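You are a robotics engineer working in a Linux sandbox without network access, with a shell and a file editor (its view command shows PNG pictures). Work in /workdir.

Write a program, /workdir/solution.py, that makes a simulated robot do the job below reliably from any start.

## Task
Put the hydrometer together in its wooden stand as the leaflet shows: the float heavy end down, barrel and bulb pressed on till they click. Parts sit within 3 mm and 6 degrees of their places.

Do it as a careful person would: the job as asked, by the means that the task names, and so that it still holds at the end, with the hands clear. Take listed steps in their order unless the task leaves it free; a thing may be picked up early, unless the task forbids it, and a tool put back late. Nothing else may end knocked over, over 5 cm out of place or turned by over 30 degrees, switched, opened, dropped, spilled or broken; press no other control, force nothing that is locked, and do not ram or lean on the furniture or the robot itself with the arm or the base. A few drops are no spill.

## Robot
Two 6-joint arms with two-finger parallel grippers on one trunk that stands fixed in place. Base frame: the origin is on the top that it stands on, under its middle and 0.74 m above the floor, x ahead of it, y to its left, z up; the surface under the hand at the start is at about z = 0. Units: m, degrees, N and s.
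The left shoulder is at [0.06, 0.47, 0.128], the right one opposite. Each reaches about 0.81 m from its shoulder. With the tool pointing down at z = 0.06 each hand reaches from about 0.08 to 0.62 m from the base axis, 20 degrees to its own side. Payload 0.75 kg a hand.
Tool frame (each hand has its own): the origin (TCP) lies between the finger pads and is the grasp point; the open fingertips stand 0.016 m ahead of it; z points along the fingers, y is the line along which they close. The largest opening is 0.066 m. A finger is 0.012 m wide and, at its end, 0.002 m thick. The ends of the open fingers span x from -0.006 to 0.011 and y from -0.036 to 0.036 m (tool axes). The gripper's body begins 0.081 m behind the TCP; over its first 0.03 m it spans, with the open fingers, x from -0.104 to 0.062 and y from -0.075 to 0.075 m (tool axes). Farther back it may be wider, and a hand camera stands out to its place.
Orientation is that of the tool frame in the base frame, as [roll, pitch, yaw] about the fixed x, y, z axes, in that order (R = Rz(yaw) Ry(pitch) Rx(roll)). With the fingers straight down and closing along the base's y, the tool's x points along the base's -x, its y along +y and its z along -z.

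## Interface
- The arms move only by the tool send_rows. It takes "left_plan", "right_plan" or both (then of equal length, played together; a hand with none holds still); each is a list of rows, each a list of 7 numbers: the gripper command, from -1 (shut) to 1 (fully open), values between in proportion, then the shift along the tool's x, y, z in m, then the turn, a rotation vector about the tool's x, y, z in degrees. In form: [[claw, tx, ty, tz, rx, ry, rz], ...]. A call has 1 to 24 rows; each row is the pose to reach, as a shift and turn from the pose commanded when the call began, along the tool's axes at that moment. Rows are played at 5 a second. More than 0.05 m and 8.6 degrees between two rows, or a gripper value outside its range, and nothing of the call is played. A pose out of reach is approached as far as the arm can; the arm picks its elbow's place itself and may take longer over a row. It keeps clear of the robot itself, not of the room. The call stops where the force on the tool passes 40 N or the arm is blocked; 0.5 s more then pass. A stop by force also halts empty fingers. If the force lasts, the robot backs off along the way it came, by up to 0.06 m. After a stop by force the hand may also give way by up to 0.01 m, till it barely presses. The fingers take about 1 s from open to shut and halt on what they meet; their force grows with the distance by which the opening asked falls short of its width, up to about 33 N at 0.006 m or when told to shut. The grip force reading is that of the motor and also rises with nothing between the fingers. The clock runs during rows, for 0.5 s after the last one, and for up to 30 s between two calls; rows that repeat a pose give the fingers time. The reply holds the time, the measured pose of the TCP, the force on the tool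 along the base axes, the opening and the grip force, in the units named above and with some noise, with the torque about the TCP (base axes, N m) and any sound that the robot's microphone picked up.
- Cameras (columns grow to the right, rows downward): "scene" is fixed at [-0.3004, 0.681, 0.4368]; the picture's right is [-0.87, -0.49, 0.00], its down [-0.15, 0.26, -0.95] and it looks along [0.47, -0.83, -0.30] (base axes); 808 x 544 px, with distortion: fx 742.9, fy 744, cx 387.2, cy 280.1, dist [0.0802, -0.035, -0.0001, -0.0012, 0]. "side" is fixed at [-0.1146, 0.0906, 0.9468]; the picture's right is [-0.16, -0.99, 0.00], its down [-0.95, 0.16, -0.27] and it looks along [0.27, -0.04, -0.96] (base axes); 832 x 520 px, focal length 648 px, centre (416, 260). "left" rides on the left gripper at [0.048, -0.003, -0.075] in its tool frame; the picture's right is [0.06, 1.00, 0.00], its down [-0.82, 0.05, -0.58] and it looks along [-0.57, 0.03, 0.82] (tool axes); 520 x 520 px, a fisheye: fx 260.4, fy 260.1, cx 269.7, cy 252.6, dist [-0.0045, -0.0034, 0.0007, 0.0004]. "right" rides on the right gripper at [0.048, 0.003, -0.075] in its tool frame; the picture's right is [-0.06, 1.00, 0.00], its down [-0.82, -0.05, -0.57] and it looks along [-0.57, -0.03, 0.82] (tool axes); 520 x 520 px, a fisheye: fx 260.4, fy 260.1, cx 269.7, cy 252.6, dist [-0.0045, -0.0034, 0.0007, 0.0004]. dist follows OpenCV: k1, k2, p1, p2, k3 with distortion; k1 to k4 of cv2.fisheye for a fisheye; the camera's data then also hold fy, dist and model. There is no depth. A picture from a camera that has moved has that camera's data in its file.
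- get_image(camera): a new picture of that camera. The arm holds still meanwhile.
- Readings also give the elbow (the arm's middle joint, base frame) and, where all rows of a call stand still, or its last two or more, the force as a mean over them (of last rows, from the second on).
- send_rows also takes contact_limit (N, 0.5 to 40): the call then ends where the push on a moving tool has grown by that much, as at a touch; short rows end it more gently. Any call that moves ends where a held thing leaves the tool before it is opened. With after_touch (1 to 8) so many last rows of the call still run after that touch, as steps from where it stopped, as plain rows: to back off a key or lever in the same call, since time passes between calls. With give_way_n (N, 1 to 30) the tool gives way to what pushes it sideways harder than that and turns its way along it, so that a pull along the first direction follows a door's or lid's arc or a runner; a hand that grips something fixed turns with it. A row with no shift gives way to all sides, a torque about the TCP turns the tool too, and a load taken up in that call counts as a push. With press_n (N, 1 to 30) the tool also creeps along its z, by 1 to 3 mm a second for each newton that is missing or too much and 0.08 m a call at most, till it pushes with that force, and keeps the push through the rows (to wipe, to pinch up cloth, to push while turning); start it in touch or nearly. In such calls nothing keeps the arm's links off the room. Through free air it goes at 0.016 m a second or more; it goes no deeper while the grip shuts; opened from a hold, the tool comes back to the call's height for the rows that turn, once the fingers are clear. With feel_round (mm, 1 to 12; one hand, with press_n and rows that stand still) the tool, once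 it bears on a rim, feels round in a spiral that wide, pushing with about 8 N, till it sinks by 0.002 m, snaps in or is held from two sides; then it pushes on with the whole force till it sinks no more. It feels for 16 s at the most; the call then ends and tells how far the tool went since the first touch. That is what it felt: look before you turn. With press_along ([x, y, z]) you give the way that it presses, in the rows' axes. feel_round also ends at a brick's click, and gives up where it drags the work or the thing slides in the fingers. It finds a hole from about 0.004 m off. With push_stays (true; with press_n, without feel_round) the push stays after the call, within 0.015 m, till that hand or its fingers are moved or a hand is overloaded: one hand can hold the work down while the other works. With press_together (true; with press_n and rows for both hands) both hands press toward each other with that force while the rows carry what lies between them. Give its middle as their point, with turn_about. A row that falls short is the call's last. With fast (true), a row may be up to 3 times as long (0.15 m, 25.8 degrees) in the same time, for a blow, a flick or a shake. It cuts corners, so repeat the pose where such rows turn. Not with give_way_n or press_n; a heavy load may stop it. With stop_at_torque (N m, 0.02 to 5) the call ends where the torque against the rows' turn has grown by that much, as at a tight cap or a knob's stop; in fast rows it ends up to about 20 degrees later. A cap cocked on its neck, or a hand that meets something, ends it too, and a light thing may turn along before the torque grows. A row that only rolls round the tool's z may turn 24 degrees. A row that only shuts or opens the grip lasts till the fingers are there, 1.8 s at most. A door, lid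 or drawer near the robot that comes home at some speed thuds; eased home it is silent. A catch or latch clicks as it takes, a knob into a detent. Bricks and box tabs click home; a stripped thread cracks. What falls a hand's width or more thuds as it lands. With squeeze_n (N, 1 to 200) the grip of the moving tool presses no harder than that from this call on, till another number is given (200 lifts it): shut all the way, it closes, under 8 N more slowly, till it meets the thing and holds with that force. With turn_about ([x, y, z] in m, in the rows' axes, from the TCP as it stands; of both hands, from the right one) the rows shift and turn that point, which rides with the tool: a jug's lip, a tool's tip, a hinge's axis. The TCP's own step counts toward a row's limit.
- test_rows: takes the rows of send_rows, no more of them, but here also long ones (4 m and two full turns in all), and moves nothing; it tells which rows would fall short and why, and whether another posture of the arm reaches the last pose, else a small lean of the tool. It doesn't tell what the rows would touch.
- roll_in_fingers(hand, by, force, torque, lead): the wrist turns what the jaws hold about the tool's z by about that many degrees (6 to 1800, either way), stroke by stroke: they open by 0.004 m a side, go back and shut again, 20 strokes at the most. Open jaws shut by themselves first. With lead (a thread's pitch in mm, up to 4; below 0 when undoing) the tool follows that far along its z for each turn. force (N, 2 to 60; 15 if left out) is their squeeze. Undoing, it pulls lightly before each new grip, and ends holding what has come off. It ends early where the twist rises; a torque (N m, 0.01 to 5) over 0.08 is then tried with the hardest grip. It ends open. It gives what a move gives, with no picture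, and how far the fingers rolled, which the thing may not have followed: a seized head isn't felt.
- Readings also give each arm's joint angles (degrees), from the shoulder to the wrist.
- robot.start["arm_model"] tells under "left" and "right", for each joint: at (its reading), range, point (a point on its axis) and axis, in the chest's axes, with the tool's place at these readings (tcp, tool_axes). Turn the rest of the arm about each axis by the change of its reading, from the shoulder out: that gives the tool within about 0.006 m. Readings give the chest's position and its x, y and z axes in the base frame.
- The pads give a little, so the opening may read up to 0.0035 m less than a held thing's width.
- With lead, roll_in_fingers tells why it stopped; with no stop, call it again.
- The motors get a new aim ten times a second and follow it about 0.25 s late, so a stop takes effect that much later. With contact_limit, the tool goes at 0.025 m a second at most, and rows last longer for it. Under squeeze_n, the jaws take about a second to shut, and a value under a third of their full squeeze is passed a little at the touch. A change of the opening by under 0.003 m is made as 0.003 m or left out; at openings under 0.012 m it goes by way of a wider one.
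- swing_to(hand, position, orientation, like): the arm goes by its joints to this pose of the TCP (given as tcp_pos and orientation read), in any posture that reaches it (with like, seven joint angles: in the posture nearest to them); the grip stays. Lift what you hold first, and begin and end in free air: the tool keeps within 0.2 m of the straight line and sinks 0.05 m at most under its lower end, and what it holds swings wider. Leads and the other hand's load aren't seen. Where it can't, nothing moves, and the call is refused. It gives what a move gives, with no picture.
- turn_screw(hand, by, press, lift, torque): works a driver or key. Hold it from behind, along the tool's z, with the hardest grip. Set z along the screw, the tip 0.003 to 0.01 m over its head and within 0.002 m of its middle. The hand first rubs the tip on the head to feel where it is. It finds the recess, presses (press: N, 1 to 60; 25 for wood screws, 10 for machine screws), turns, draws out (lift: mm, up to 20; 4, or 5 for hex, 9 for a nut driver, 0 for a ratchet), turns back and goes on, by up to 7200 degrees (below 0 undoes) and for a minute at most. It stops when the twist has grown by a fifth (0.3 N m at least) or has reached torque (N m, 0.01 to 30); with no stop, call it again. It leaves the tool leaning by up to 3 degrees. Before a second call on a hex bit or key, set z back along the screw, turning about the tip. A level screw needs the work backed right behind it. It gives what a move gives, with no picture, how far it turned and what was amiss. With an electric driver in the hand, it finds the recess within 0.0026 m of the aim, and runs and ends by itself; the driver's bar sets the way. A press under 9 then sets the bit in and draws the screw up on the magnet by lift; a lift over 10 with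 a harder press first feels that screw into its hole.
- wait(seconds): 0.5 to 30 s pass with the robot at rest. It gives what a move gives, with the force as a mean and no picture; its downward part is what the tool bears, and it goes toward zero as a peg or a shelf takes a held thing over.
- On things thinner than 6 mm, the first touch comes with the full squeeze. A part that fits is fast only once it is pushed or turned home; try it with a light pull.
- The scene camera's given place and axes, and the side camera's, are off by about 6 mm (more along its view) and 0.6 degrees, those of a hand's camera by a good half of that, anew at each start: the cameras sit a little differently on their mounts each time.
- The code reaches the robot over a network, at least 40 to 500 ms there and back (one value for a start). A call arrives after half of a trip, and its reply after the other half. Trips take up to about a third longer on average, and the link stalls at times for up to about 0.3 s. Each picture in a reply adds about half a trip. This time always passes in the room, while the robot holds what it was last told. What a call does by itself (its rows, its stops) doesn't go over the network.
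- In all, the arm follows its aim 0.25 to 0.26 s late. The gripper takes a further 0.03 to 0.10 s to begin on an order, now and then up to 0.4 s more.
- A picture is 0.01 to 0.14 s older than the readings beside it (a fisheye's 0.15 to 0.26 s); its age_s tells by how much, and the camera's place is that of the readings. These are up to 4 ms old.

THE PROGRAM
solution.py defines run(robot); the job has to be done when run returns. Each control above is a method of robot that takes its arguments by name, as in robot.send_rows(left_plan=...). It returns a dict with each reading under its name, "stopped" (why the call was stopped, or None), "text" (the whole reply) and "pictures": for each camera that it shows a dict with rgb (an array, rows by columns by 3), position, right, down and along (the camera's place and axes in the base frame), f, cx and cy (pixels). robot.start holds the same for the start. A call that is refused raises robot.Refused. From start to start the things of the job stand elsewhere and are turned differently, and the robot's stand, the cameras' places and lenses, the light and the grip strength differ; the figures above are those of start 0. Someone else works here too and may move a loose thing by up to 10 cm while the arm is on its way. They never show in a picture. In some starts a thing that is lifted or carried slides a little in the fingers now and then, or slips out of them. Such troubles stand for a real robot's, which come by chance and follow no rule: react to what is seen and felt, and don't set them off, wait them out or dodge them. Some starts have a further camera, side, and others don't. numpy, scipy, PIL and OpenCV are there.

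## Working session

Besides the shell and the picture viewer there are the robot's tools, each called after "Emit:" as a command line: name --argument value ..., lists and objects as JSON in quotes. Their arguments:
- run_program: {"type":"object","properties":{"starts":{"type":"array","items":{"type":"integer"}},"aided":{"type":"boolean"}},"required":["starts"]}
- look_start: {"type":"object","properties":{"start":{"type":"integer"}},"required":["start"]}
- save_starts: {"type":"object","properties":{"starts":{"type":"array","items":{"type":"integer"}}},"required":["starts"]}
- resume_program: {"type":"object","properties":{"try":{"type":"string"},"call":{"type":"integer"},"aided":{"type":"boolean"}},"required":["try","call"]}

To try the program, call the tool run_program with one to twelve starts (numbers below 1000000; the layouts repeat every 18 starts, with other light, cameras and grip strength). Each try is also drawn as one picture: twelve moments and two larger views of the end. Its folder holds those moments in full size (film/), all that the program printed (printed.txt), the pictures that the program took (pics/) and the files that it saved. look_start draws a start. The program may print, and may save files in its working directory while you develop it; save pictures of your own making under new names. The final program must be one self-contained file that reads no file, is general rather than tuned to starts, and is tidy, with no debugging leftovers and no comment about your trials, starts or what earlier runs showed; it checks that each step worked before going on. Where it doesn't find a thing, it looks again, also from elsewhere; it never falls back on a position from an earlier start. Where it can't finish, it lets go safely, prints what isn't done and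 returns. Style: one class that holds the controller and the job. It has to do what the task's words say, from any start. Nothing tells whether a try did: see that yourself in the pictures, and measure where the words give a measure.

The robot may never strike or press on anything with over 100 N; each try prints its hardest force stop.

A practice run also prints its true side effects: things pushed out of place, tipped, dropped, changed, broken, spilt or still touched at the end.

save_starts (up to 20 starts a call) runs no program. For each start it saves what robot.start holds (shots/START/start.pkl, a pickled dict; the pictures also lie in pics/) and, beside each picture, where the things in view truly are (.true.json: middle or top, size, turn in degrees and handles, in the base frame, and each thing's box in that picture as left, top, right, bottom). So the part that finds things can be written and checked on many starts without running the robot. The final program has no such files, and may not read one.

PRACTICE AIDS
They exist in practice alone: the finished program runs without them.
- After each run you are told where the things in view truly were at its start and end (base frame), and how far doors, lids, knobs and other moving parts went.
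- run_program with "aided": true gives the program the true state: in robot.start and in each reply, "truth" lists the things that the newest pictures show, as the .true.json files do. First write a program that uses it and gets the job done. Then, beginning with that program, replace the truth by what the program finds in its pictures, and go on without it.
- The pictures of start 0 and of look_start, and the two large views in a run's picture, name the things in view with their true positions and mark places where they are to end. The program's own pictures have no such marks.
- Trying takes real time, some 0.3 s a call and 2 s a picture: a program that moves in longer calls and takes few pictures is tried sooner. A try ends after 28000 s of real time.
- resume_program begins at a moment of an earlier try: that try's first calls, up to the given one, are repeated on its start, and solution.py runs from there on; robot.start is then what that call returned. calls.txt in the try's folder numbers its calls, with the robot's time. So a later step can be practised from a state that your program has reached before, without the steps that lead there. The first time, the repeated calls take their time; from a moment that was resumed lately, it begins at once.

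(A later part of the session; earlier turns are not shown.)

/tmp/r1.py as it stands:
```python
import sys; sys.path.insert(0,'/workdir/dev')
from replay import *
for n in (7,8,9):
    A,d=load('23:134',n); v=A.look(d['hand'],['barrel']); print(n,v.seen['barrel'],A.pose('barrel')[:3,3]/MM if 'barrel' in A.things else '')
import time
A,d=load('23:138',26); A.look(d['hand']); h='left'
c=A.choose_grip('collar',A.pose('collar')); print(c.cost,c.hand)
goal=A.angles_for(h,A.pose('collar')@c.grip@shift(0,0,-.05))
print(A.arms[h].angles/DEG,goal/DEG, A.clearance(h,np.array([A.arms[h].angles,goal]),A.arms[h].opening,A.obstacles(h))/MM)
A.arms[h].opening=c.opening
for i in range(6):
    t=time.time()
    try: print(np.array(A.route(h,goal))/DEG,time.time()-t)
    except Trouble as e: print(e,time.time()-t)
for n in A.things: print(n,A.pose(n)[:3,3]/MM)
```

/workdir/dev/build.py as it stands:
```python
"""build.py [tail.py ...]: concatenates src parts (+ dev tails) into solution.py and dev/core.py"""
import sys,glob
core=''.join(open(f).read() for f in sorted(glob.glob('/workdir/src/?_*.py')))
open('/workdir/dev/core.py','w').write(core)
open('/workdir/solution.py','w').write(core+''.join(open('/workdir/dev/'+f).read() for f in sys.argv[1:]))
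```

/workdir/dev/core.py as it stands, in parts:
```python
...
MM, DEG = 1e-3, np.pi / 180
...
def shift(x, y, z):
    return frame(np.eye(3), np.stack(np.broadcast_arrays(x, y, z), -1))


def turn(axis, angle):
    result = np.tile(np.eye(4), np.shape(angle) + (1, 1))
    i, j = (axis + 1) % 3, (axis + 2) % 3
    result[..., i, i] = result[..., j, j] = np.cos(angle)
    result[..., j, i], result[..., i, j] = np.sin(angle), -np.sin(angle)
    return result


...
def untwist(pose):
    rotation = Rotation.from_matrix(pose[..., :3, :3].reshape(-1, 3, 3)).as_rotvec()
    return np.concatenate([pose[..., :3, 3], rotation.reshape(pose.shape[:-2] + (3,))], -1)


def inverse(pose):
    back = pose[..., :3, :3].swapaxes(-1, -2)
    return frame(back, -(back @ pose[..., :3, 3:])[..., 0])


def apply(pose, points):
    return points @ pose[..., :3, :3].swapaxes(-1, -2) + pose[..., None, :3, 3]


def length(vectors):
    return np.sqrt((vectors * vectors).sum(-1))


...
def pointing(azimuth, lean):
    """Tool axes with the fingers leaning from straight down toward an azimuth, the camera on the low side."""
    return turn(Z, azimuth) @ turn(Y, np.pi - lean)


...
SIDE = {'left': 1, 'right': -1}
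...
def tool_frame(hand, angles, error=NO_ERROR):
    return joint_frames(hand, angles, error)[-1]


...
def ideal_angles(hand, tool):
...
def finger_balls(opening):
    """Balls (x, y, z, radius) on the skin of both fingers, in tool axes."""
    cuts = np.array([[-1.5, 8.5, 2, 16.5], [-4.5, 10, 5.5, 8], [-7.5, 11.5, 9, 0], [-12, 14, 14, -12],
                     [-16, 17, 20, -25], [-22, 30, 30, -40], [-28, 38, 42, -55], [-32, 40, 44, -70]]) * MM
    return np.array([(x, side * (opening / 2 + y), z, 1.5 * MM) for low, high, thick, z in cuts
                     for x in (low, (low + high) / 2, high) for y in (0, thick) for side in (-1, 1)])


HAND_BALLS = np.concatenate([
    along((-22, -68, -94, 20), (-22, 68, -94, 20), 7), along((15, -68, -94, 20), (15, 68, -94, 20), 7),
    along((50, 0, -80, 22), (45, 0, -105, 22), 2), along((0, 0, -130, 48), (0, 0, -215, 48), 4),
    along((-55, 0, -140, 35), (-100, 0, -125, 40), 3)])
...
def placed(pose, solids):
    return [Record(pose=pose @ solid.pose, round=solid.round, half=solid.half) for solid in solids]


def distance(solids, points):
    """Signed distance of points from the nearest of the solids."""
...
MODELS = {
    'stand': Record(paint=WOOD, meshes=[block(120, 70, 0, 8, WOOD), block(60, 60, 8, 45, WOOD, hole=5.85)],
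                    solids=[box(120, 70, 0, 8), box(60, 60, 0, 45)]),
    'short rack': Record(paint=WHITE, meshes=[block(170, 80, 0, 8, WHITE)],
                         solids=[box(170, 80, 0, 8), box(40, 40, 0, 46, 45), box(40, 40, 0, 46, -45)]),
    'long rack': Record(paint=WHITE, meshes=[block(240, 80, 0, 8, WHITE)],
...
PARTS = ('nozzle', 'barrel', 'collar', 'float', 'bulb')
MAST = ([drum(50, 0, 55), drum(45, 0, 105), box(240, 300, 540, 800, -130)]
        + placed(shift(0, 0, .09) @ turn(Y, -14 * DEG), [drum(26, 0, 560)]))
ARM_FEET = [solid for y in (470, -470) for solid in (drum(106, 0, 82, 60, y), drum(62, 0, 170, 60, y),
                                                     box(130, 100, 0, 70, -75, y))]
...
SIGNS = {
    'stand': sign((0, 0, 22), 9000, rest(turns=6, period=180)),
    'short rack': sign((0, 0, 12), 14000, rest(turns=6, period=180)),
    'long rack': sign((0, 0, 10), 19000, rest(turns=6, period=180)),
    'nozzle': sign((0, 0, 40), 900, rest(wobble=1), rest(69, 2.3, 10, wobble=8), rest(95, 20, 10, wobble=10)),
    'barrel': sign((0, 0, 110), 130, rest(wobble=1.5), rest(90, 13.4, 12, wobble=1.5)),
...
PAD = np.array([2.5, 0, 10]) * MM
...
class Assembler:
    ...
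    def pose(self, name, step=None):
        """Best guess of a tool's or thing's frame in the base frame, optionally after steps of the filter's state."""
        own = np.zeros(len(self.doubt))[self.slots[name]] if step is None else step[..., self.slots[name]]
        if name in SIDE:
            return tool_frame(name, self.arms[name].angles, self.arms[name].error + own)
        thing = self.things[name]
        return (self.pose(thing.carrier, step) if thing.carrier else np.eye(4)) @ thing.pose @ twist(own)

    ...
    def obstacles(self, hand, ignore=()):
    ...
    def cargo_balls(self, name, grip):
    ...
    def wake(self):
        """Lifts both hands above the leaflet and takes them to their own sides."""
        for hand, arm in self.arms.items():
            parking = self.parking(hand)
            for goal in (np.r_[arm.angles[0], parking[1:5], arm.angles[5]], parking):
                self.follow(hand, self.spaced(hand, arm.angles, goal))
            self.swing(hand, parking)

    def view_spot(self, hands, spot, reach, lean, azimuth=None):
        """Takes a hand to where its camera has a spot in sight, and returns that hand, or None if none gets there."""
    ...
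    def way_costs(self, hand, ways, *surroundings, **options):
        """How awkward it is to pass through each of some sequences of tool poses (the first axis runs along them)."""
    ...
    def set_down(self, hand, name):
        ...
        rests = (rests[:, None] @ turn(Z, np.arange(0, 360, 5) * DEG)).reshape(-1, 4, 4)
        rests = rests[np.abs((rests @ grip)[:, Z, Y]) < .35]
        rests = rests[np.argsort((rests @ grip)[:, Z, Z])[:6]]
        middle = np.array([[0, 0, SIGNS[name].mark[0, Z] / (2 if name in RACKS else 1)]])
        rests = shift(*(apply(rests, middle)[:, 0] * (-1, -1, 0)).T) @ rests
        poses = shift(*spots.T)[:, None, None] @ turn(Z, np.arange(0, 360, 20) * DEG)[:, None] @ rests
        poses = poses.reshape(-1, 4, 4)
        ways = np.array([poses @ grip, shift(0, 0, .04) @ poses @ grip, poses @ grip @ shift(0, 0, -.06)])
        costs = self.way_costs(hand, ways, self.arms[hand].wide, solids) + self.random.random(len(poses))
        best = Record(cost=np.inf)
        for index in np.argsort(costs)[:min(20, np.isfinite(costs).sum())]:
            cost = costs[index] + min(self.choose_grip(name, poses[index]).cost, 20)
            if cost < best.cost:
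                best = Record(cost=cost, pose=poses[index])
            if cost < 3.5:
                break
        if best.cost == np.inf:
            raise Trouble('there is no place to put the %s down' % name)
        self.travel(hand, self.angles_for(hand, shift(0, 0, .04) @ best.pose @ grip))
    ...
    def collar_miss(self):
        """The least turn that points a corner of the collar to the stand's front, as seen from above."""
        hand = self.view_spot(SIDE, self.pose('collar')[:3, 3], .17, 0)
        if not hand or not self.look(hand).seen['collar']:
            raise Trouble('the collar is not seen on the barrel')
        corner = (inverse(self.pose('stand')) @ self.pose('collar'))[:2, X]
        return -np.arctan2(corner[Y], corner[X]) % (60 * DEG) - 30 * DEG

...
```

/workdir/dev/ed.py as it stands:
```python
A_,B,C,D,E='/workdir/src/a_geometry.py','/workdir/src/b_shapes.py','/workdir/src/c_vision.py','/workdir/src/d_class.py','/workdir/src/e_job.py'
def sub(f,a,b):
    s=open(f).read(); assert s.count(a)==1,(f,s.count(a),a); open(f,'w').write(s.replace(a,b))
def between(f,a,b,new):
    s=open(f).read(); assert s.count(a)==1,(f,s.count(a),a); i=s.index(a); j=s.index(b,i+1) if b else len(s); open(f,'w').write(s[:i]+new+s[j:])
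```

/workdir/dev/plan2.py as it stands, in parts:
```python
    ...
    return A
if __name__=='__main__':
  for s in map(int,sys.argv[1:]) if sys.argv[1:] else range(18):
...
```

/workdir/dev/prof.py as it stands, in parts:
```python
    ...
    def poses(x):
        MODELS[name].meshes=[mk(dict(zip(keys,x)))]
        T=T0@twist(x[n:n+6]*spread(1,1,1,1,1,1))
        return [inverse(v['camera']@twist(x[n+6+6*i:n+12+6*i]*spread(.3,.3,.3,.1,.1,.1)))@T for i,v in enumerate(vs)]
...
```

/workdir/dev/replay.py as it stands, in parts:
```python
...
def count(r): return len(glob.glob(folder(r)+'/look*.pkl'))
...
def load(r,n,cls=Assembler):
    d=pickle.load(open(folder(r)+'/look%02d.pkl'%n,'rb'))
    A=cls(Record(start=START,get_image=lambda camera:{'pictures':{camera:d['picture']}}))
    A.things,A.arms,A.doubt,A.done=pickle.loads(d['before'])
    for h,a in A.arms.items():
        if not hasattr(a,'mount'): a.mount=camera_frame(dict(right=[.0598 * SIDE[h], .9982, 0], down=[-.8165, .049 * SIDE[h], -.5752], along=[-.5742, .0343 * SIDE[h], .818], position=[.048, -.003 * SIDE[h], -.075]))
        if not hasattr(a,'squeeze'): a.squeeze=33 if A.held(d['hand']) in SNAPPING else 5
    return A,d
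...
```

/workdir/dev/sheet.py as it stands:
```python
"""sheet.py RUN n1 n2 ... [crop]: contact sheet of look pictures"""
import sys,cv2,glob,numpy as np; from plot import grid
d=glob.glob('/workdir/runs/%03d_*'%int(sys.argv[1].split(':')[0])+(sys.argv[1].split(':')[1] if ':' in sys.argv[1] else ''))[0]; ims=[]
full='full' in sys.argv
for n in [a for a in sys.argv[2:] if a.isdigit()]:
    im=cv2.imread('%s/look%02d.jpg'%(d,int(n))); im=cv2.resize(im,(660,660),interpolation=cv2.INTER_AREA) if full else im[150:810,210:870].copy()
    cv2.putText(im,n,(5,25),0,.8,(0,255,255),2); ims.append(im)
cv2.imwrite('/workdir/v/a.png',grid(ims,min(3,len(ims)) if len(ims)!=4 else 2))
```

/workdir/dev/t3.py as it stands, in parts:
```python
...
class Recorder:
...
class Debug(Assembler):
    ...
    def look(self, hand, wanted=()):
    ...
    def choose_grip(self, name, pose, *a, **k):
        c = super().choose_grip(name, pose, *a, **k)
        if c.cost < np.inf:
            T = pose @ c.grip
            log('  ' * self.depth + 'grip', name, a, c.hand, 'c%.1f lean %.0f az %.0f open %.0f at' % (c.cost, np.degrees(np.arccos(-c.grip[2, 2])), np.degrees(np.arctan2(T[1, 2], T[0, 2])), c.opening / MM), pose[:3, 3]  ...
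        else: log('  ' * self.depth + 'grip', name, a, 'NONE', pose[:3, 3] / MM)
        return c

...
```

```bash
cd /workdir; python - <<'EOF'
import pickle
d=pickle.load(open('/workdir/shots/0/start.pkl','rb'))
m=d['arm_model']
for h in ('right',):
    for k,v in m[h].items(): print(k,v)
print([k for k in m])
EOF
grep -l -i "body" runs/00*/printed.txt runs/01*/printed.txt; grep -h -i "body" runs/00*/printed.txt runs/01*/printed.txt | cut -c1-420 | head -12
```

```text
at [50.3, 7.19, 0.0, 74.61, -0.01, 99.1, 50.03]
range [[-175.0, 175.0], [-104.0, 70.0], [0.0, 0.0], [2.0, 178.0], [-175.0, 175.0], [-105.0, 126.0], [-175.0, 175.0]]
point [[0.06, -0.47, -0.048], [0.06, -0.47, 0.0], [0.06, -0.47, 0.0], [0.1217, -0.3956, 0.2902], [0.2482, -0.2433, 0.3187], [0.3114, -0.1672, 0.333], [0.3104, -0.1684, 0.2283]]
axis [[0.0, 0.0, 1.0], [-0.7695, 0.6387, 0.0], [0.0, 0.0, 0.0], [-0.7695, 0.6387, 0.0], [0.6322, 0.7616, 0.1426], [-0.7694, 0.6387, -0.0002], [-0.0099, -0.0122, -0.9999]]
slides [False, False, False, False, False, False, False]
tcp [0.3095, -0.1696, 0.1333]
tool_axes [[-1.0, -0.0039, 0.0091], [-0.004, 0.9999, -0.0122], [-0.0091, -0.0122, -0.9999]]
['left', 'right']
runs/008_start0/printed.txt
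runs/008_start6/printed.txt
runs/009_start0/printed.txt
runs/010_start0/printed.txt
runs/013_start0/printed.txt
runs/015_start0/printed.txt
106.7 None [('left hand out of reach, approached as far as the arm can', "row 3 (row 3: the arm would meet the robot's body; short by 0.003 m and 7.0 degrees)")]
107.7 None [('left hand out of reach, approached as far as the arm can', "row 1 (row 1: the arm would meet the robot's body; short by 0.029 m and 0.0 degrees)")]
109.0 None [('left hand out of reach, approached as far as the arm can', "row 1 (row 1: the arm would meet the robot's body; short by 0.027 m and 0.0 degrees)")]
161.3 None [('right hand out of reach, approached as far as the arm can', "row 23 (row 23: the arm would meet the robot's body; short by 0.013 m and 9.0 degrees)"), ('stops so far', 1)]
200.8 None [('right hand out of reach, approached as far as the arm can', "row 9 (row 9: the arm would meet the robot's body; short by 0.013 m and 8.0 degrees)"), ('stops so far', 1)]
226.2 None [('right hand out of reach, approached as far as the arm can', "row 3 (row 3: the arm would meet the robot's body; short by 0.026 m and 0.0 degrees)"), ('stops so far', 1)]
235.7 None [('right hand out of reach, approached as far as the arm can', "row 2 (row 2: the arm would meet the robot's body; short by 0.01 m and 2.0 degrees)"), ('stops so far', 1)]
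236.7 None [('right hand out of reach, approached as far as the arm can', "row 1 (row 1: the arm would meet the robot's body; short by 0.023 m and 0.0 degrees)"), ('stops so far', 1)]
238.0 None [('right hand out of reach, approached as far as the arm can', "row 1 (row 1: the arm would meet the robot's body; short by 0.02 m and 0.0 degrees)"), ('stops so far', 1)]
250.6 None [('right hand out of reach, approached as far as the arm can', "row 14 (row 14: the arm would meet the robot's body; short by 0.003 m and 8.0 degrees)"), ('stops so far', 1)]
252.5 None [('right hand out of reach, approached as far as the arm can', "row 1 (row 1: the arm would meet the robot's body; short by 0.017 m and 0.0 degrees)"), ('stops so far', 1)]
253.8 None [('right hand out of reach, approached as far as the arm can', "row 1 (row 1: the arm would meet the robot's body; short by 0.018 m and 0.0 degrees)"), ('stops so far', 1)]
```

View /workdir/runs/047_start203/film.png

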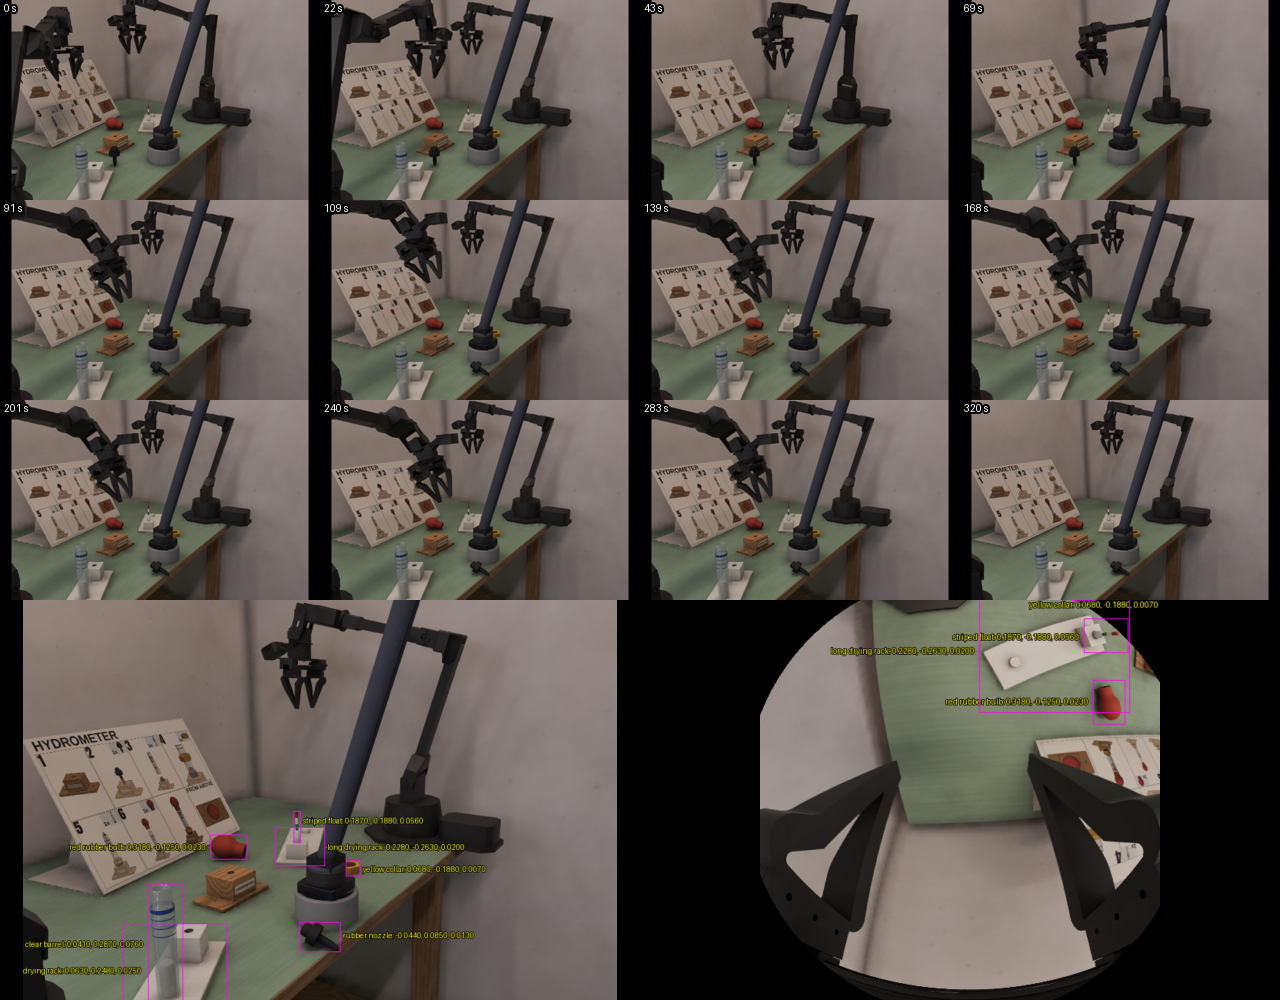

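```bash
cd /workdir/dev; cat > t13.py <<'EOF'


def run(robot):
    R = Recorder(robot); A = Debug(R)
    A.wake()
    hand = 'right'; arm = A.arms[hand]; out = open('map.txt', 'w')
    def test(goal, n=20):
        path = np.linspace(arm.aim, goal, n + 1)[1:]
        moves = untwist(inverse(tool_frame(hand, arm.aim)) @ tool_frame(hand, path))
        r = robot.test_rows(**{hand + '_plan': np.c_[np.ones(n), moves[:, :3], moves[:, 3:] / DEG].tolist()})
        return r['text']
    for reach in (.15, .25, .35, .45):
        for z in (.02, .12, .3):
            for heading in (75, 80, 90, 105):
                T = shift(.06 + reach * np.cos(heading * DEG), -.47 + reach * np.sin(heading * DEG), z) @ pointing(heading * DEG, 0)
                q = ideal_angles(hand, T)
                print(reach, z, heading, q / DEG, test(q).replace('\n', ' ')[:420], file=out, flush=True)
EOF
python build.py t3.py t13.py
```

```text
(no output)
```

Emit:
run_program --starts '[0]' --aided true

```text
start 0: the program ran to its end; ended at 24 s after 54 calls; force stops 0; side effects: none; picture: runs/048_start0/film.png
truly, at the start (base frame, m): rubber nozzle middle [0.102, 0.014, 0.03], turned 128.0 degrees; yellow collar middle [0.048, -0.17, 0.007], turned 114.0 degrees; striped float middle [0.16, -0.135, 0.056], turned -90.0 degrees; clear barrel middle [0.229, 0.239, 0.076], turned -126.0 degrees; red rubber bulb middle [0.261, -0.094, 0.023], turned 74.0 degrees; leaflet middle [0.456, -0.037, 0.133], turned -103.0 degrees; drying rack middle [0.203, 0.203, 0.025], turned -126.0 degrees; long drying rack middle [0.16, -0.22, 0.02], turned -90.0 degrees
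truly, at the end (base frame, m): rubber nozzle middle [0.102, 0.014, 0.03], turned 128.0 degrees; yellow collar middle [0.048, -0.17, 0.007], turned 114.0 degrees; striped float middle [0.16, -0.135, 0.056], turned -90.0 degrees; clear barrel middle [0.229, 0.239, 0.076], turned -126.0 degrees; red rubber bulb middle [0.261, -0.094, 0.023], turned 74.0 degrees; drying rack middle [0.203, 0.203, 0.025], turned -126.0 degrees; long drying rack middle [0.16, -0.22, 0.02], turned -90.0 degrees
```

```bash
cd /workdir/runs/048_start0; head -4 map.txt; echo; cut -c1-15,55-200 map.txt | sed -n '5,48p' | cut -c1-170
```

```text
0.15 0.02 75 [ 75.  -24.  157.5  -0.   46.5   0. ] every row is in reach
0.15 0.02 80 [ 80.  -24.  157.5  -0.   46.5  -0. ] right hand would fall short: row 20 (row 20: the arm would meet the robot's body; short by 0.018 m and 4.0 degrees; no clear posture reaches the last pose from here; it does with the tool turned by [-9.0, 12.0, 0.0] degrees about the base axes)
0.15 0.02 90 [ 90.  -24.  157.5   0.   46.5  -0. ] right hand would fall short: row 17, 18, 19, 20 (row 17: the arm would meet the robot's body; short by 0.007 m and 1.0 degrees; no clear posture reaches the last pose from here; it does with the tool turned by [-21.0, 21.0, 0.0] degrees about the base axes)
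0.15 0.02 105 [105.  -24.  157.5   0.   46.5  -0. ] right hand would fall short: row 15, 16, 17, 18, 19, 20 (row 15: the arm would meet the robot's body; short by 0.02 m and 4.0 degrees; no clear posture reaches the last pose from here)

0.15 0.12 75 [ ry row is in reach
0.15 0.12 80 [ ht hand would fall short: row 20 (row 20: the arm would meet the robot's body; short by 0.015 m and 4.0 degrees; no clear posture reaches the last
0.15 0.12 90 [ ht hand would fall short: row 17, 18, 19, 20 (row 17: the arm would meet the robot's body; short by 0.006 m and 1.0 degrees; no clear posture reac
0.15 0.12 105 [ght hand would fall short: row 15, 16, 17, 18, 19, 20 (row 15: the arm would meet the robot's body; short by 0.017 m and 4.0 degrees; no clear pos
0.15 0.3 75 [ 7y row is in reach
0.15 0.3 80 [ 8t hand would fall short: row 20 (row 20: the arm would meet the robot's body; short by 0.011 m and 4.0 degrees; no clear posture reaches the last 
0.15 0.3 90 [ 9t hand would fall short: row 17, 18, 19, 20 (row 17: the arm would meet the robot's body; short by 0.004 m and 1.0 degrees; no clear posture reach
0.15 0.3 105 [1ht hand would fall short: row 15, 16, 17, 18, 19, 20 (row 15: the arm would meet the robot's body; short by 0.014 m and 4.0 degrees; no clear post
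0.25 0.02 75 [ ry row is in reach
0.25 0.02 80 [ ht hand would fall short: row 20 (row 20: the arm would meet the robot's body; short by 0.019 m and 4.0 degrees; no clear posture reaches the last
0.25 0.02 90 [ ht hand would fall short: row 17, 18, 19, 20 (row 17: the arm would meet the robot's body; short by 0.008 m and 1.0 degrees; no clear posture reac
0.25 0.02 105 [ght hand would fall short: row 15, 16, 17, 18, 19, 20 (row 15: the arm would meet the robot's body; short by 0.024 m and 4.0 degrees; no clear pos
0.25 0.12 75 [ ry row is in reach
0.25 0.12 80 [ ht hand would fall short: row 20 (row 20: the arm would meet the robot's body; short by 0.017 m and 4.0 degrees; no clear posture reaches the last
0.25 0.12 90 [ ht hand would fall short: row 17, 18, 19, 20 (row 17: the arm would meet the robot's body; short by 0.007 m and 1.0 degrees; no clear posture reac
0.25 0.12 105 [ght hand would fall short: row 15, 16, 17, 18, 19, 20 (row 15: the arm would meet the robot's body; short by 0.02 m and 4.0 degrees; no clear post
0.25 0.3 75 [ 7y row is in reach
0.25 0.3 80 [ 8t hand would fall short: row 20 (row 20: the arm would meet the robot's body; short by 0.014 m and 4.0 degrees; no clear posture reaches the last 
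0.25 0.3 90 [ 9t hand would fall short: row 17, 18, 19, 20 (row 17: the arm would meet the robot's body; short by 0.006 m and 1.0 degrees; no clear posture reach
0.25 0.3 105 [1ht hand would fall short: row 15, 16, 17, 18, 19, 20 (row 15: the arm would meet the robot's body; short by 0.018 m and 4.0 degrees; no clear post
0.35 0.02 75 [ ry row is in reach
0.35 0.02 80 [ ht hand would fall short: row 20 (row 20: the arm would meet the robot's body; short by 0.023 m and 4.0 degrees; no clear posture reaches the last
0.35 0.02 90 [ ht hand would fall short: row 17, 18, 19, 20 (row 17: the arm would meet the robot's body; short by 0.009 m and 1.0 degrees; no clear posture reac
0.35 0.02 105 [ght hand would fall short: row 15, 16, 17, 18, 19, 20 (row 15: the arm would meet the robot's body; short by 0.028 m and 4.0 degrees; no clear pos
0.35 0.12 75 [ ry row is in reach
0.35 0.12 80 [ ht hand would fall short: row 20 (row 20: the arm would meet the robot's body; short by 0.022 m and 4.0 degrees; no clear posture reaches the last
0.35 0.12 90 [ ht hand would fall short: row 17, 18, 19, 20 (row 17: the arm would meet the robot's body; short by 0.008 m and 1.0 degrees; no clear posture reac
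0.35 0.12 105 [ght hand would fall short: row 15, 16, 17, 18, 19, 20 (row 15: the arm would meet the robot's body; short by 0.026 m and 4.0 degrees; no clear pos
0.35 0.3 75 [ 7y row is in reach
0.35 0.3 80 [ 8t hand would fall short: row 20 (row 20: the arm would meet the robot's body; short by 0.02 m and 4.0 degrees; no clear posture reaches the last p
0.35 0.3 90 [ 9t hand would fall short: row 17, 18, 19, 20 (row 17: the arm would meet the robot's body; short by 0.008 m and 1.0 degrees; no clear posture reach
0.35 0.3 105 [1ht hand would fall short: row 15, 16, 17, 18, 19, 20 (row 15: the arm would meet the robot's body; short by 0.024 m and 4.0 degrees; no clear post
0.45 0.02 75 [7 is in reach
0.45 0.02 80 [8d would fall short: row 20 (row 20: the arm would meet the robot's body; short by 0.03 m and 4.0 degrees; no clear posture reaches the last pose f
0.45 0.02 90 [9d would fall short: row 17, 18, 19, 20 (row 17: the arm would meet the robot's body; short by 0.011 m and 1.0 degrees; no clear posture reaches th
0.45 0.02 105 [ght hand would fall short: row 15, 16, 17, 18, 19, 20 (row 15: the arm would meet the robot's body; short by 0.034 m and 4.0 degrees; no clear pos
0.45 0.12 75 [7 is in reach
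0.45 0.12 80 [8d would fall short: row 20 (row 20: the arm would meet the robot's body; short by 0.028 m and 4.0 degrees; no clear posture reaches the last pose 
0.45 0.12 90 [9d would fall short: row 17, 18, 19, 20 (row 17: the arm would meet the robot's body; short by 0.01 m and 1.0 degrees; no clear posture reaches the
0.45 0.12 105 [ght hand would fall short: row 15, 16, 17, 18, 19, 20 (row 15: the arm would meet the robot's body; short by 0.032 m and 4.0 degrees; no clear pos
0.45 0.3 75 [ 7y row is in reach
0.45 0.3 80 [ 8t hand would fall short: row 20 (row 20: the arm would meet the robot's body; short by 0.026 m and 4.0 degrees; no clear posture reaches the last 
0.45 0.3 90 [ 9t hand would fall short: row 17, 18, 19, 20 (row 17: the arm would meet the robot's body; short by 0.009 m and 1.0 degrees; no clear posture reach
0.45 0.3 105 [1ht hand would fall short: row 15, 16, 17, 18, 19, 20 (row 15: the arm would meet the robot's body; short by 0.03 m and 4.0 degrees; no clear postu
```

```bash
cd /workdir/dev; cat > mv2.py <<'EOF'
import sys,glob,pickle,numpy as np
from core import *
TRUE = {'nozzle': 'rubber nozzle', 'collar': 'yellow collar', 'float': 'striped float', 'barrel': 'clear barrel', 'bulb': 'red rubber bulb'}
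n=0
for d in sorted(glob.glob('/workdir/runs/0*_start*')):
    run=int(d.split('/')[-1][:3])
    if run not in [int(a) for a in sys.argv[1:]]: continue
    fs=sorted(glob.glob(d+'/look*.pkl'),key=lambda f:int(f.split('look')[1][:-4]))
    if not fs: continue
    n+=1; first={}; taken=set(); last={}
    for i,f in enumerate(fs):
        D=pickle.load(open(f,'rb')); things,arms,doubt,done=pickle.loads(D['before'])
        taken|={k for k,t in things.items() if t.carrier}
        for k,v in TRUE.items():
            t=D['truth'].get(v)
            if not t or k in taken: continue
            c=np.array(t['centre'])
            if k in last and length(c-last[k][0])>.012:
                tcp={h:tool_frame(h,a.angles,a.error)[:3,3] for h,a in arms.items()}
                print(d.split('/')[-1],'lay',int(d.split('start')[1])%18,k,'L%d'%(i+1),(last[k][0]*1000).astype(int),'->',(c*1000).astype(int),'d %.0f dir %.0f'%(length((c-last[k][0])[:2])*1000,np.degrees(np.arctan2(*(c-last[k][0])[1::-1]))),'tilt',last[k][1],t['tilt'])
            last[k]=c,t['tilt']
print(n)
EOF
python mv2.py 22 23 26 27 28 29 30 31 32 33 34 43 46 47
```

```text
030_start151 lay 7 collar L25 [173 -67  11] -> [ 208 -138    7] d 79 dir -64 tilt 12 0
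030_start159 lay 15 collar L25 [ 254 -187    7] -> [ 244 -111    7] d 77 dir 97 tilt 0 0
030_start159 lay 15 collar L26 [ 244 -111    7] -> [241 -89   7] d 22 dir 98 tilt 0 0
030_start163 lay 1 collar L25 [152 -44  13] -> [110 -65   7] d 47 dir -153 tilt 16 0
032_start166 lay 4 collar L30 [  93 -289    7] -> [  63 -200    7] d 94 dir 109 tilt 0 0
032_start172 lay 10 nozzle L9 [ 54 311  30] -> [-162  369 -253] d 224 dir 165 tilt 0 138
032_start172 lay 10 nozzle L10 [-162  369 -253] -> [-135  362 -710] d 28 dir -15 tilt 138 180
043_start186 lay 6 collar L25 [  35 -123    7] -> [ 100 -141    7] d 67 dir -15 tilt 0 0
046_start194 lay 14 nozzle L9 [92 82 30] -> [116 106  15] d 34 dir 45 tilt 0 77
047_start203 lay 5 nozzle L9 [ 98 117  30] -> [-44  85  13] d 146 dir -167 tilt 0 65
047_start204 lay 6 collar L25 [  35 -123    7] -> [-24 -74   7] d 77 dir 140 tilt 0 0
78
```

```bash
cd /workdir/runs; awk '/> pick collar/{p=1} p' 047_start200/log.txt | cut -c1-170 | head -16; awk '/> square_collar/{p=1} /> pick float/{p=0} p' 047_start201/log.txt | cut -c1-170; cd ../dev; python sheet.py 47:200 30 32 33 full; cp ../v/a.png ../v/b.png; cat r1.py
```

```text
> pick collar c128 t220
  grip collar () NONE [113.2  32.3   8.9]
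  grip collar () left c4.4 lean 30 az -116 open 62 at [113.2  32.3   8.9]
  L30 c133 l sta+ lr+ noz+0.95/1 col+0.89/2 flo+0.81/3 bul+0.83/0
  L31 c135 l sta+ lr- noz+0.90/1 col+0.92/0
  L32 c138 l sta+ lr+ noz+0.89/1 col+0.89/1
  L33 c142 l sta+ lr+ noz+0.97/0 col+0.84/1 err [-0.  -0.9  0.7] tilt 0.9/1.0 htilt 1.0/1.0
> insert left collar c142 t248
  > set_down left collar c142 t248
    TROUBLE there is no place to put the collar down c142
> recover  c142 t248
> insert left collar c144 t251
  > set_down left collar c144 t251
    TROUBLE there is no place to put the collar down c144
> recover  c144 t251
> insert left collar c146 t254
> square_collar  c176 t318
  L38 c181 r sta+ lr+ sr+ bar+0.78/0 bul+0.97/0
  TROUBLE the collar is not seen on the barrel c181
> recover  c181 t334
> square_collar  c183 t339
  L39 c186 r sta+ lr+ sr+ bar+0.76/0 bul+0.97/0
  TROUBLE the collar is not seen on the barrel c186
> recover  c186 t342
> square_collar  c188 t347
  L40 c191 r sta+ lr+ sr+ bar+0.82/0 bul+0.97/0
  TROUBLE the collar is not seen on the barrel c191
from replay import *
class T(Assembler):
    def trace(self,view,name,fit):
        if name==sys.argv[3]: print(name,'sup %.2f str %.1f amt %.0f'%(fit.support,fit.strain,fit.amount),{k:round(float(v),2) for k,v in vars(fit).items() if k in('merit','share','filled','paper','score','ok')}, (self.camera(view.hand)@fit.pose)[:3,3]/MM)
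A,d=load(sys.argv[1],int(sys.argv[2]),T)
v=A.look(d['hand'],d['wanted']); print(v.seen, len(A.patches(v,sys.argv[3])))
pal=np.zeros((256,3),np.uint8); pal[:12]=[(128,128,128),(0,90,0),(30,100,160),(255,255,255),(0,0,0),(0,0,255),(0,255,255),(255,0,0),(255,255,0),(0,255,0),(0,160,160),(99,99,99)]; pal[255]=(60,0,60)
cv2.imwrite('/workdir/v/a.png',np.hstack([overlay(A,v),cv2.resize(pal[v.paints],None,fx=2,fy=2,interpolation=0)]))
```

View /workdir/v/a.png

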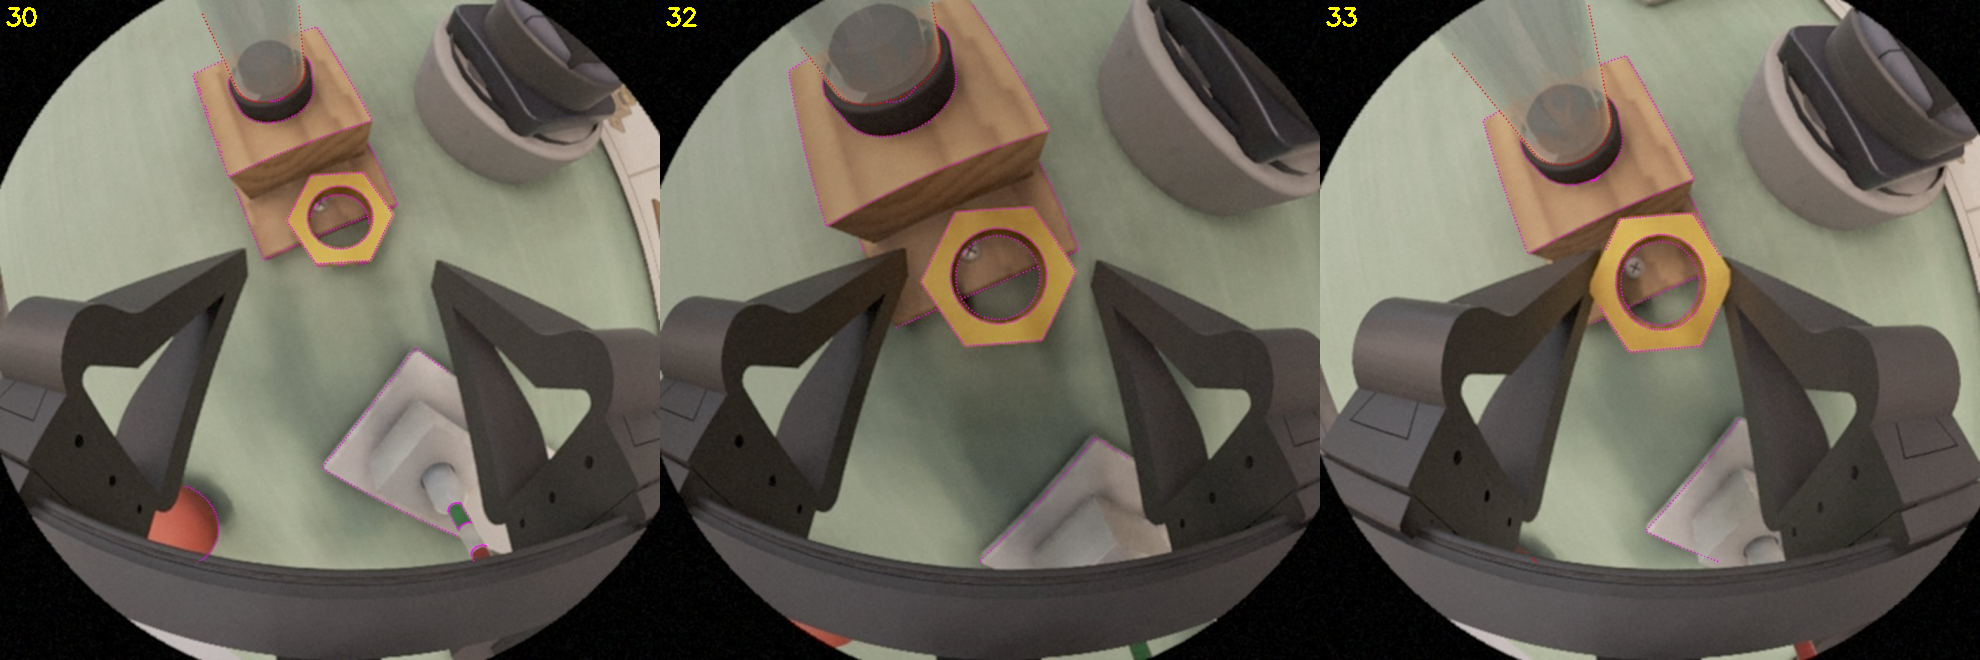

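```bash
cd /workdir/dev; cat > q1.py <<'EOF'
from replay import *
A,d=load('47:200',33); A.look('left'); hand='left'
grip=inverse(A.things['collar'].pose); print(grip[:3,3]/MM, 'lowest fingertip', (apply(grip,finger_balls(.062)[:,:3])[:,Z].min()-.0015)/MM)
EOF
python q1.py; python sheet.py 47:201 37 38 full
```

```text
[ 0.7  5.5 16.6] lowest fingertip -0.24579173527216863
```

View /workdir/v/a.png

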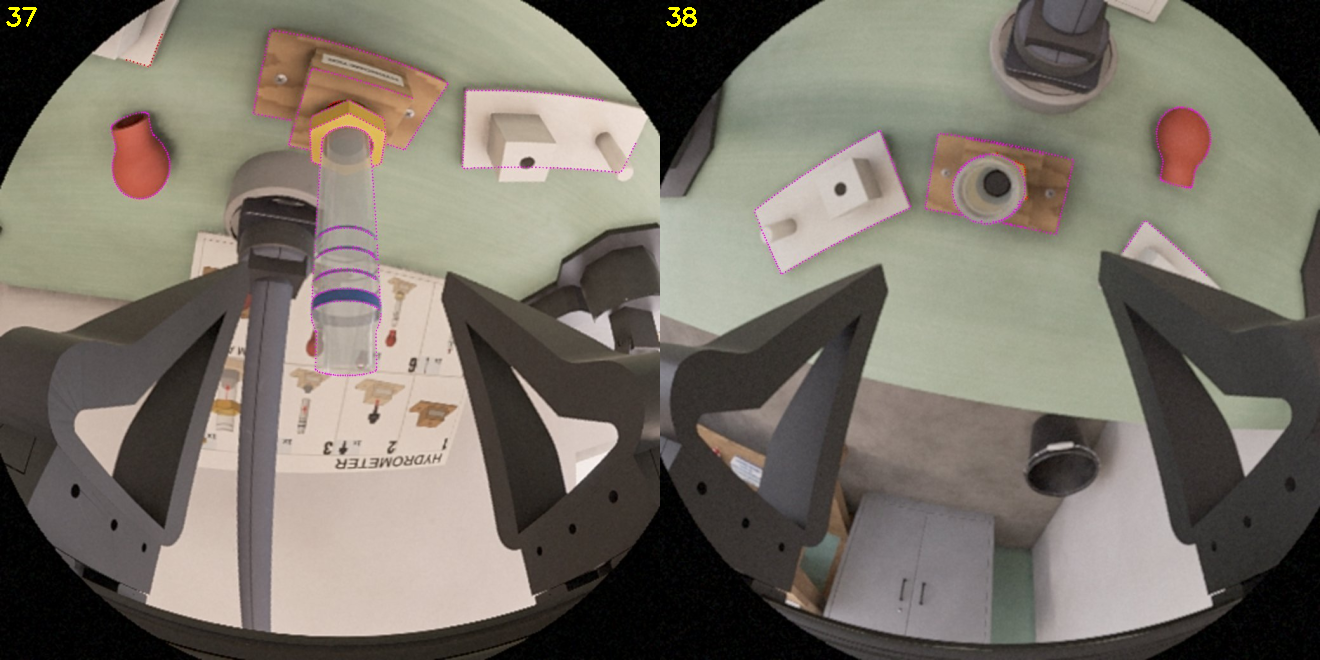

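```bash
cd /workdir/dev; cat > e48.py <<'EOF'
from ed import *
sub(E,"hand = self.view_spot(SIDE, self.pose('collar')[:3, 3], .17, 0)","hand = self.view_spot(SIDE, self.pose('collar')[:3, 3], .16, 25 * DEG, (180 + 50 * self.setbacks) * DEG)")
sub(E,"as seen from above.\"\"\"","as seen from aslant above.\"\"\"")
sub(E,"""        costs = self.way_costs(hand, ways, self.arms[hand].wide, solids) + self.random.random(len(poses))
        best = Record(cost=np.inf)
""","""        costs = self.way_costs(hand, ways, self.arms[hand].wide, solids, finger_solids=solids[1:])
        costs, best = costs + self.random.random(len(poses)), Record(cost=np.inf)
""")
EOF
python e48.py; python build.py t3.py; cat > mc.py <<'EOF'
"""Monte Carlo of moved parts: mc.py name parity"""
from replay import *
import time
RUNS={}
for run in (29,30,43):
    for d in glob.glob('/workdir/runs/%03d_start*'%run):
        s=int(d.split('start')[1]); RUNS[s%18]='%d:%d'%(run,s)
def state(lay,name):
    r=RUNS[lay]; k=PARTS.index(name)
    for n in range(8,count(r)):
        A,D=load(r,n)
        if len(A.done)==k and all(p in A.things for p in PARTS): return A
def samples(A,name,lay,N,far=(.05,.1)):
    rng=np.random.default_rng(lay); P=A.pose(name); out=[]
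    solids=MAST[:2]+ARM_FEET+[s for o in A.things if o!=name for s in placed(A.pose(o),MODELS[o].solids)]
    balls=A.cargo_balls(name,np.eye(4))
    for _ in range(N*30):
        a=rng.uniform(0,2*np.pi); d=rng.uniform(*far); c=P[:3,3]*(1,1,0)+d*np.array([np.cos(a),np.sin(a),0])
        R={'collar':0,'nozzle':1,'bulb':0,'barrel':1,'float':1}[name]
        T=shift(*c)@turn(Z,rng.uniform(0,6.28))@SIGNS[name].rests[R].poses[0]
        if name=='nozzle': T=shift(*rng.normal(size=2)*.015,0)@T
        p=apply(T,balls[:,:3])
        if (distance(solids,p)-balls[:,3]).min()<(.004 if name=='collar' else 0) or p[:,0].min()<-.08: continue
        out.append(T)
        if len(out)==N: break
    return out
if __name__=='__main__':
    name=sys.argv[1]; res=[]
    for lay in range(int(sys.argv[2]),18,2):
        A=state(lay,name); bad=[]; S=samples(A,name,lay,24)
        for T in S:
            A.things[name].pose=T
            c=A.choose_grip(name,T,direct=False)
            if c.cost==np.inf: bad.append(T)
        res.append((lay,len(S),bad))
        print(lay,len(S),len(bad),' '.join(str(apply(T,SIGNS[name].mark)[0,:2].dot(1000).astype(int)) for T in bad),flush=True)
    pickle.dump(res,open('/workdir/v/mc_%s_%s.pkl'%(name,sys.argv[2]),'wb'))
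EOF
export OMP_NUM_THREADS=1 OPENBLAS_NUM_THREADS=1; time (python mc.py collar 0 > ../v/o0.txt & python mc.py collar 1 > ../v/o1.txt; wait); cat ../v/o0.txt ../v/o1.txt | sort -n
```

```text
0 24 5 [ -34 -166] [ 90 -82] [ -30 -138] [ -12 -137] [ -14 -130]
1 24 17 [ 55 -50] [109  35] [ 98 -26] [ 97 -48] [110  21] [79 -3] [ 73 -90] [104  11] [ 92 -38] [ 63 -46] [  92 -102] [100  20] [97  8] [ 81 -98] [95 23] [ 87 -20] [84 15]
2 24 9 [29 70] [59 73] [17 71] [ 64 100] [ 31 100] [50 83] [23 90] [ 51 101] [48 66]
3 24 0 
4 24 0 
5 24 0 
6 24 17 [ -23 -140] [  10 -183] [  52 -175] [  79 -167] [ -15 -158] [  96 -172] [   9 -208] [-25 -86] [ -14 -185] [ 58 -54] [ -17 -134] [  26 -213] [ -32 -120] [ 71 -31] [ 66 -64] [  50 -188] [ -13 -110]
7 24 0 
8 24 0 
9 24 0 
10 24 0 
11 24 0 
12 24 1 [119 -18]
13 24 0 
14 24 0 
15 24 0 
16 24 0 
17 24 12 [ -33 -120] [ -65 -129] [-50 -83] [ -56 -170] [ -14 -110] [ -50 -217] [ -64 -187] [ -48 -238] [ -44 -220] [ -63 -211] [ -37 -207] [ -43 -169]
real	4m9.325s
user	7m26.381s
sys	0m7.277s
```

```bash
cd /workdir/dev; export OMP_NUM_THREADS=1 OPENBLAS_NUM_THREADS=1; time (python mc.py nozzle 0 > ../v/o0.txt & python mc.py nozzle 1 > ../v/o1.txt; wait); cat ../v/o0.txt ../v/o1.txt | sort -n
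```

```text
0 24 3 [132  -3] [ 31 -65] [56 52]
1 24 0 
2 24 0 
3 24 0 
4 24 3 [80 15] [ 53 106] [62 55]
5 24 11 [46 55] [ 23 169] [ 25 150] [54 64] [ -8 216] [73 11] [ 59 125] [84 42] [-28 133] [-38 139] [55 92]
6 24 0 
7 24 0 
8 24 0 
9 24 12 [80  5] [ 22 -70] [52 80] [ 54 132] [119  25] [ 30 -70] [104  -9] [133 -41] [77  0] [69 11] [131 -14] [37 64]
10 24 14 [-43 352] [-53 383] [-15 240] [ 21 353] [ 38 316] [-23 325] [ 65 328] [-47 347] [ 21 316] [-17 284] [-44 360] [-60 301] [-19 267] [ 16 307]
11 24 6 [ 8 98] [ 27 132] [117   5] [49 61] [89 -7] [ 29 166]
12 24 6 [ 41 191] [  8 203] [-40 320] [ -2 353] [-50 340] [-36 391]
13 24 0 
14 24 4 [ 75 -18] [-24  98] [126  13] [ 55 129]
15 24 19 [ -14 -118] [61 44] [  35 -168] [69 22] [  45 -131] [  20 -145] [  21 -106] [  0 -78] [ 82 -91] [   0 -108] [123   9] [  10 -172] [ -3 -92] [ -8 -96] [  91 -121] [-41 -60] [ -5 -85] [ 62 -64] [  22 -116]
16 24 1 [ 49 212]
17 24 0 
real	1m10.447s
user	2m9.876s
sys	0m2.386s
```

```bash
cd /workdir/dev; cat > mc2.py <<'EOF'
from mc import *
import core
name=sys.argv[1]; par=sys.argv[2]
res=pickle.load(open('/workdir/v/mc_%s_%s.pkl'%(name,par),'rb'))
def feasible(A,T,height,radial,opening,depth,rolls,leans=np.arange(-150,151,10),back=(0,.02,.05)):
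    g=shift(0,radial*MM,height*MM)@turn(X,np.array(rolls)*DEG)[:,None]@pointing(0,leans*DEG)@inverse(shift(PAD[X],0,depth*MM))
    tools=(T@turn(Z,np.arange(0,360,6)*DEG)[:,None,None]@g).reshape(-1,4,4)
    tools=tools[tools[:,Z,Z]<-.2]
    for h in SIDE:
        solids=A.obstacles(h,(name,))
        ways=np.array([tools@shift(0,0,-b) for b in back]+[shift(0,0,.02)@tools])
        if np.isfinite(A.way_costs(h,ways,opening*MM,solids+placed(T,MODELS[name].solids),finger_solids=solids)).any(): return True
    return False
OPT={'collar':dict(plain=(11,0,52,11,[0]),rolled=(11,0,54,11,[-15,15]),wall=(12,17.6,17,12,[0],np.arange(-60,61,10)),wallroll=(12,17.6,17,12,[-20,20],np.arange(-60,61,10)),hole=(12,0,0,11,[-40,-20,0,20,40],np.arange(-60,61,10))),
     'nozzle':dict(plain=(43,0,42,10,[0]),shallow=(43,0,42,13,[0]),rolled=(43,0,44,11,[-15,15]),stem=(25,0,22,12,[0]),stemroll=(25,0,22,12,[-15,15]),plug=(54,0,30,11,[0]),plugroll=(54,0,30,11,[-15,15]))}[name]
if len(sys.argv)>3:
    core.HAND_BALLS[:14,Y]*=60/68
tot={k:0 for k in OPT}; tot['any']=0; n=0; left=[]
for lay,N,bad in res:
    if not bad: continue
    A=state(lay,name)
    for T in bad:
        f={k:feasible(A,T,*o) for k,o in OPT.items()}; f['any']=any(f.values()); n+=1
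        for k in f: tot[k]+=f[k]
        if not f['any']: left.append('%d%s'%(lay,apply(T,SIGNS[name].mark)[0,:2].dot(1000).astype(int)))
print(name,n,tot,*left)
EOF
export OMP_NUM_THREADS=1 OPENBLAS_NUM_THREADS=1; for n in collar nozzle; do python mc2.py $n 0 slim & python mc2.py $n 1 slim; wait; done
```

```text
collar 32 {'plain': 2, 'rolled': 0, 'wall': 11, 'wallroll': 14, 'hole': 17, 'any': 18} 0[ -34 -166] 0[ -30 -138] 0[ -14 -130] 2[29 70] 2[17 71] 6[ -23 -140] 6[ -15 -158] 6[-25 -86] 6[ -14 -185] 6[ -17 -134] 6[  26 -213] 6[ -32 -120] 6[ 71 -31] 6[ -13 -110]
collar 29 {'plain': 3, 'rolled': 0, 'wall': 8, 'wallroll': 13, 'hole': 15, 'any': 17} 17[ -33 -120] 17[ -65 -129] 17[-50 -83] 17[ -56 -170] 17[ -14 -110] 17[ -50 -217] 17[ -64 -187] 17[ -48 -238] 17[ -44 -220] 17[ -63 -211] 17[ -37 -207] 17[ -43 -169]
nozzle 31 {'plain': 0, 'shallow': 9, 'rolled': 8, 'stem': 2, 'stemroll': 4, 'plug': 12, 'plugroll': 14, 'any': 15} 0[132  -3] 0[ 31 -65] 4[ 53 106] 10[-43 352] 10[-53 383] 10[-15 240] 10[ 21 353] 10[-23 325] 10[-47 347] 10[-17 284] 10[-44 360] 10[-60 301] 10[-19 267] 10[ 16 307] 12[-50 340] 12[-36 391]
nozzle 48 {'plain': 0, 'shallow': 19, 'rolled': 18, 'stem': 4, 'stemroll': 15, 'plug': 27, 'plugroll': 31, 'any': 37} 5[ -8 216] 5[-28 133] 5[-38 139] 9[ 22 -70] 9[ 54 132] 9[ 30 -70] 15[ -14 -118] 15[  0 -78] 15[ -3 -92] 15[-41 -60] 15[ -5 -85]
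```

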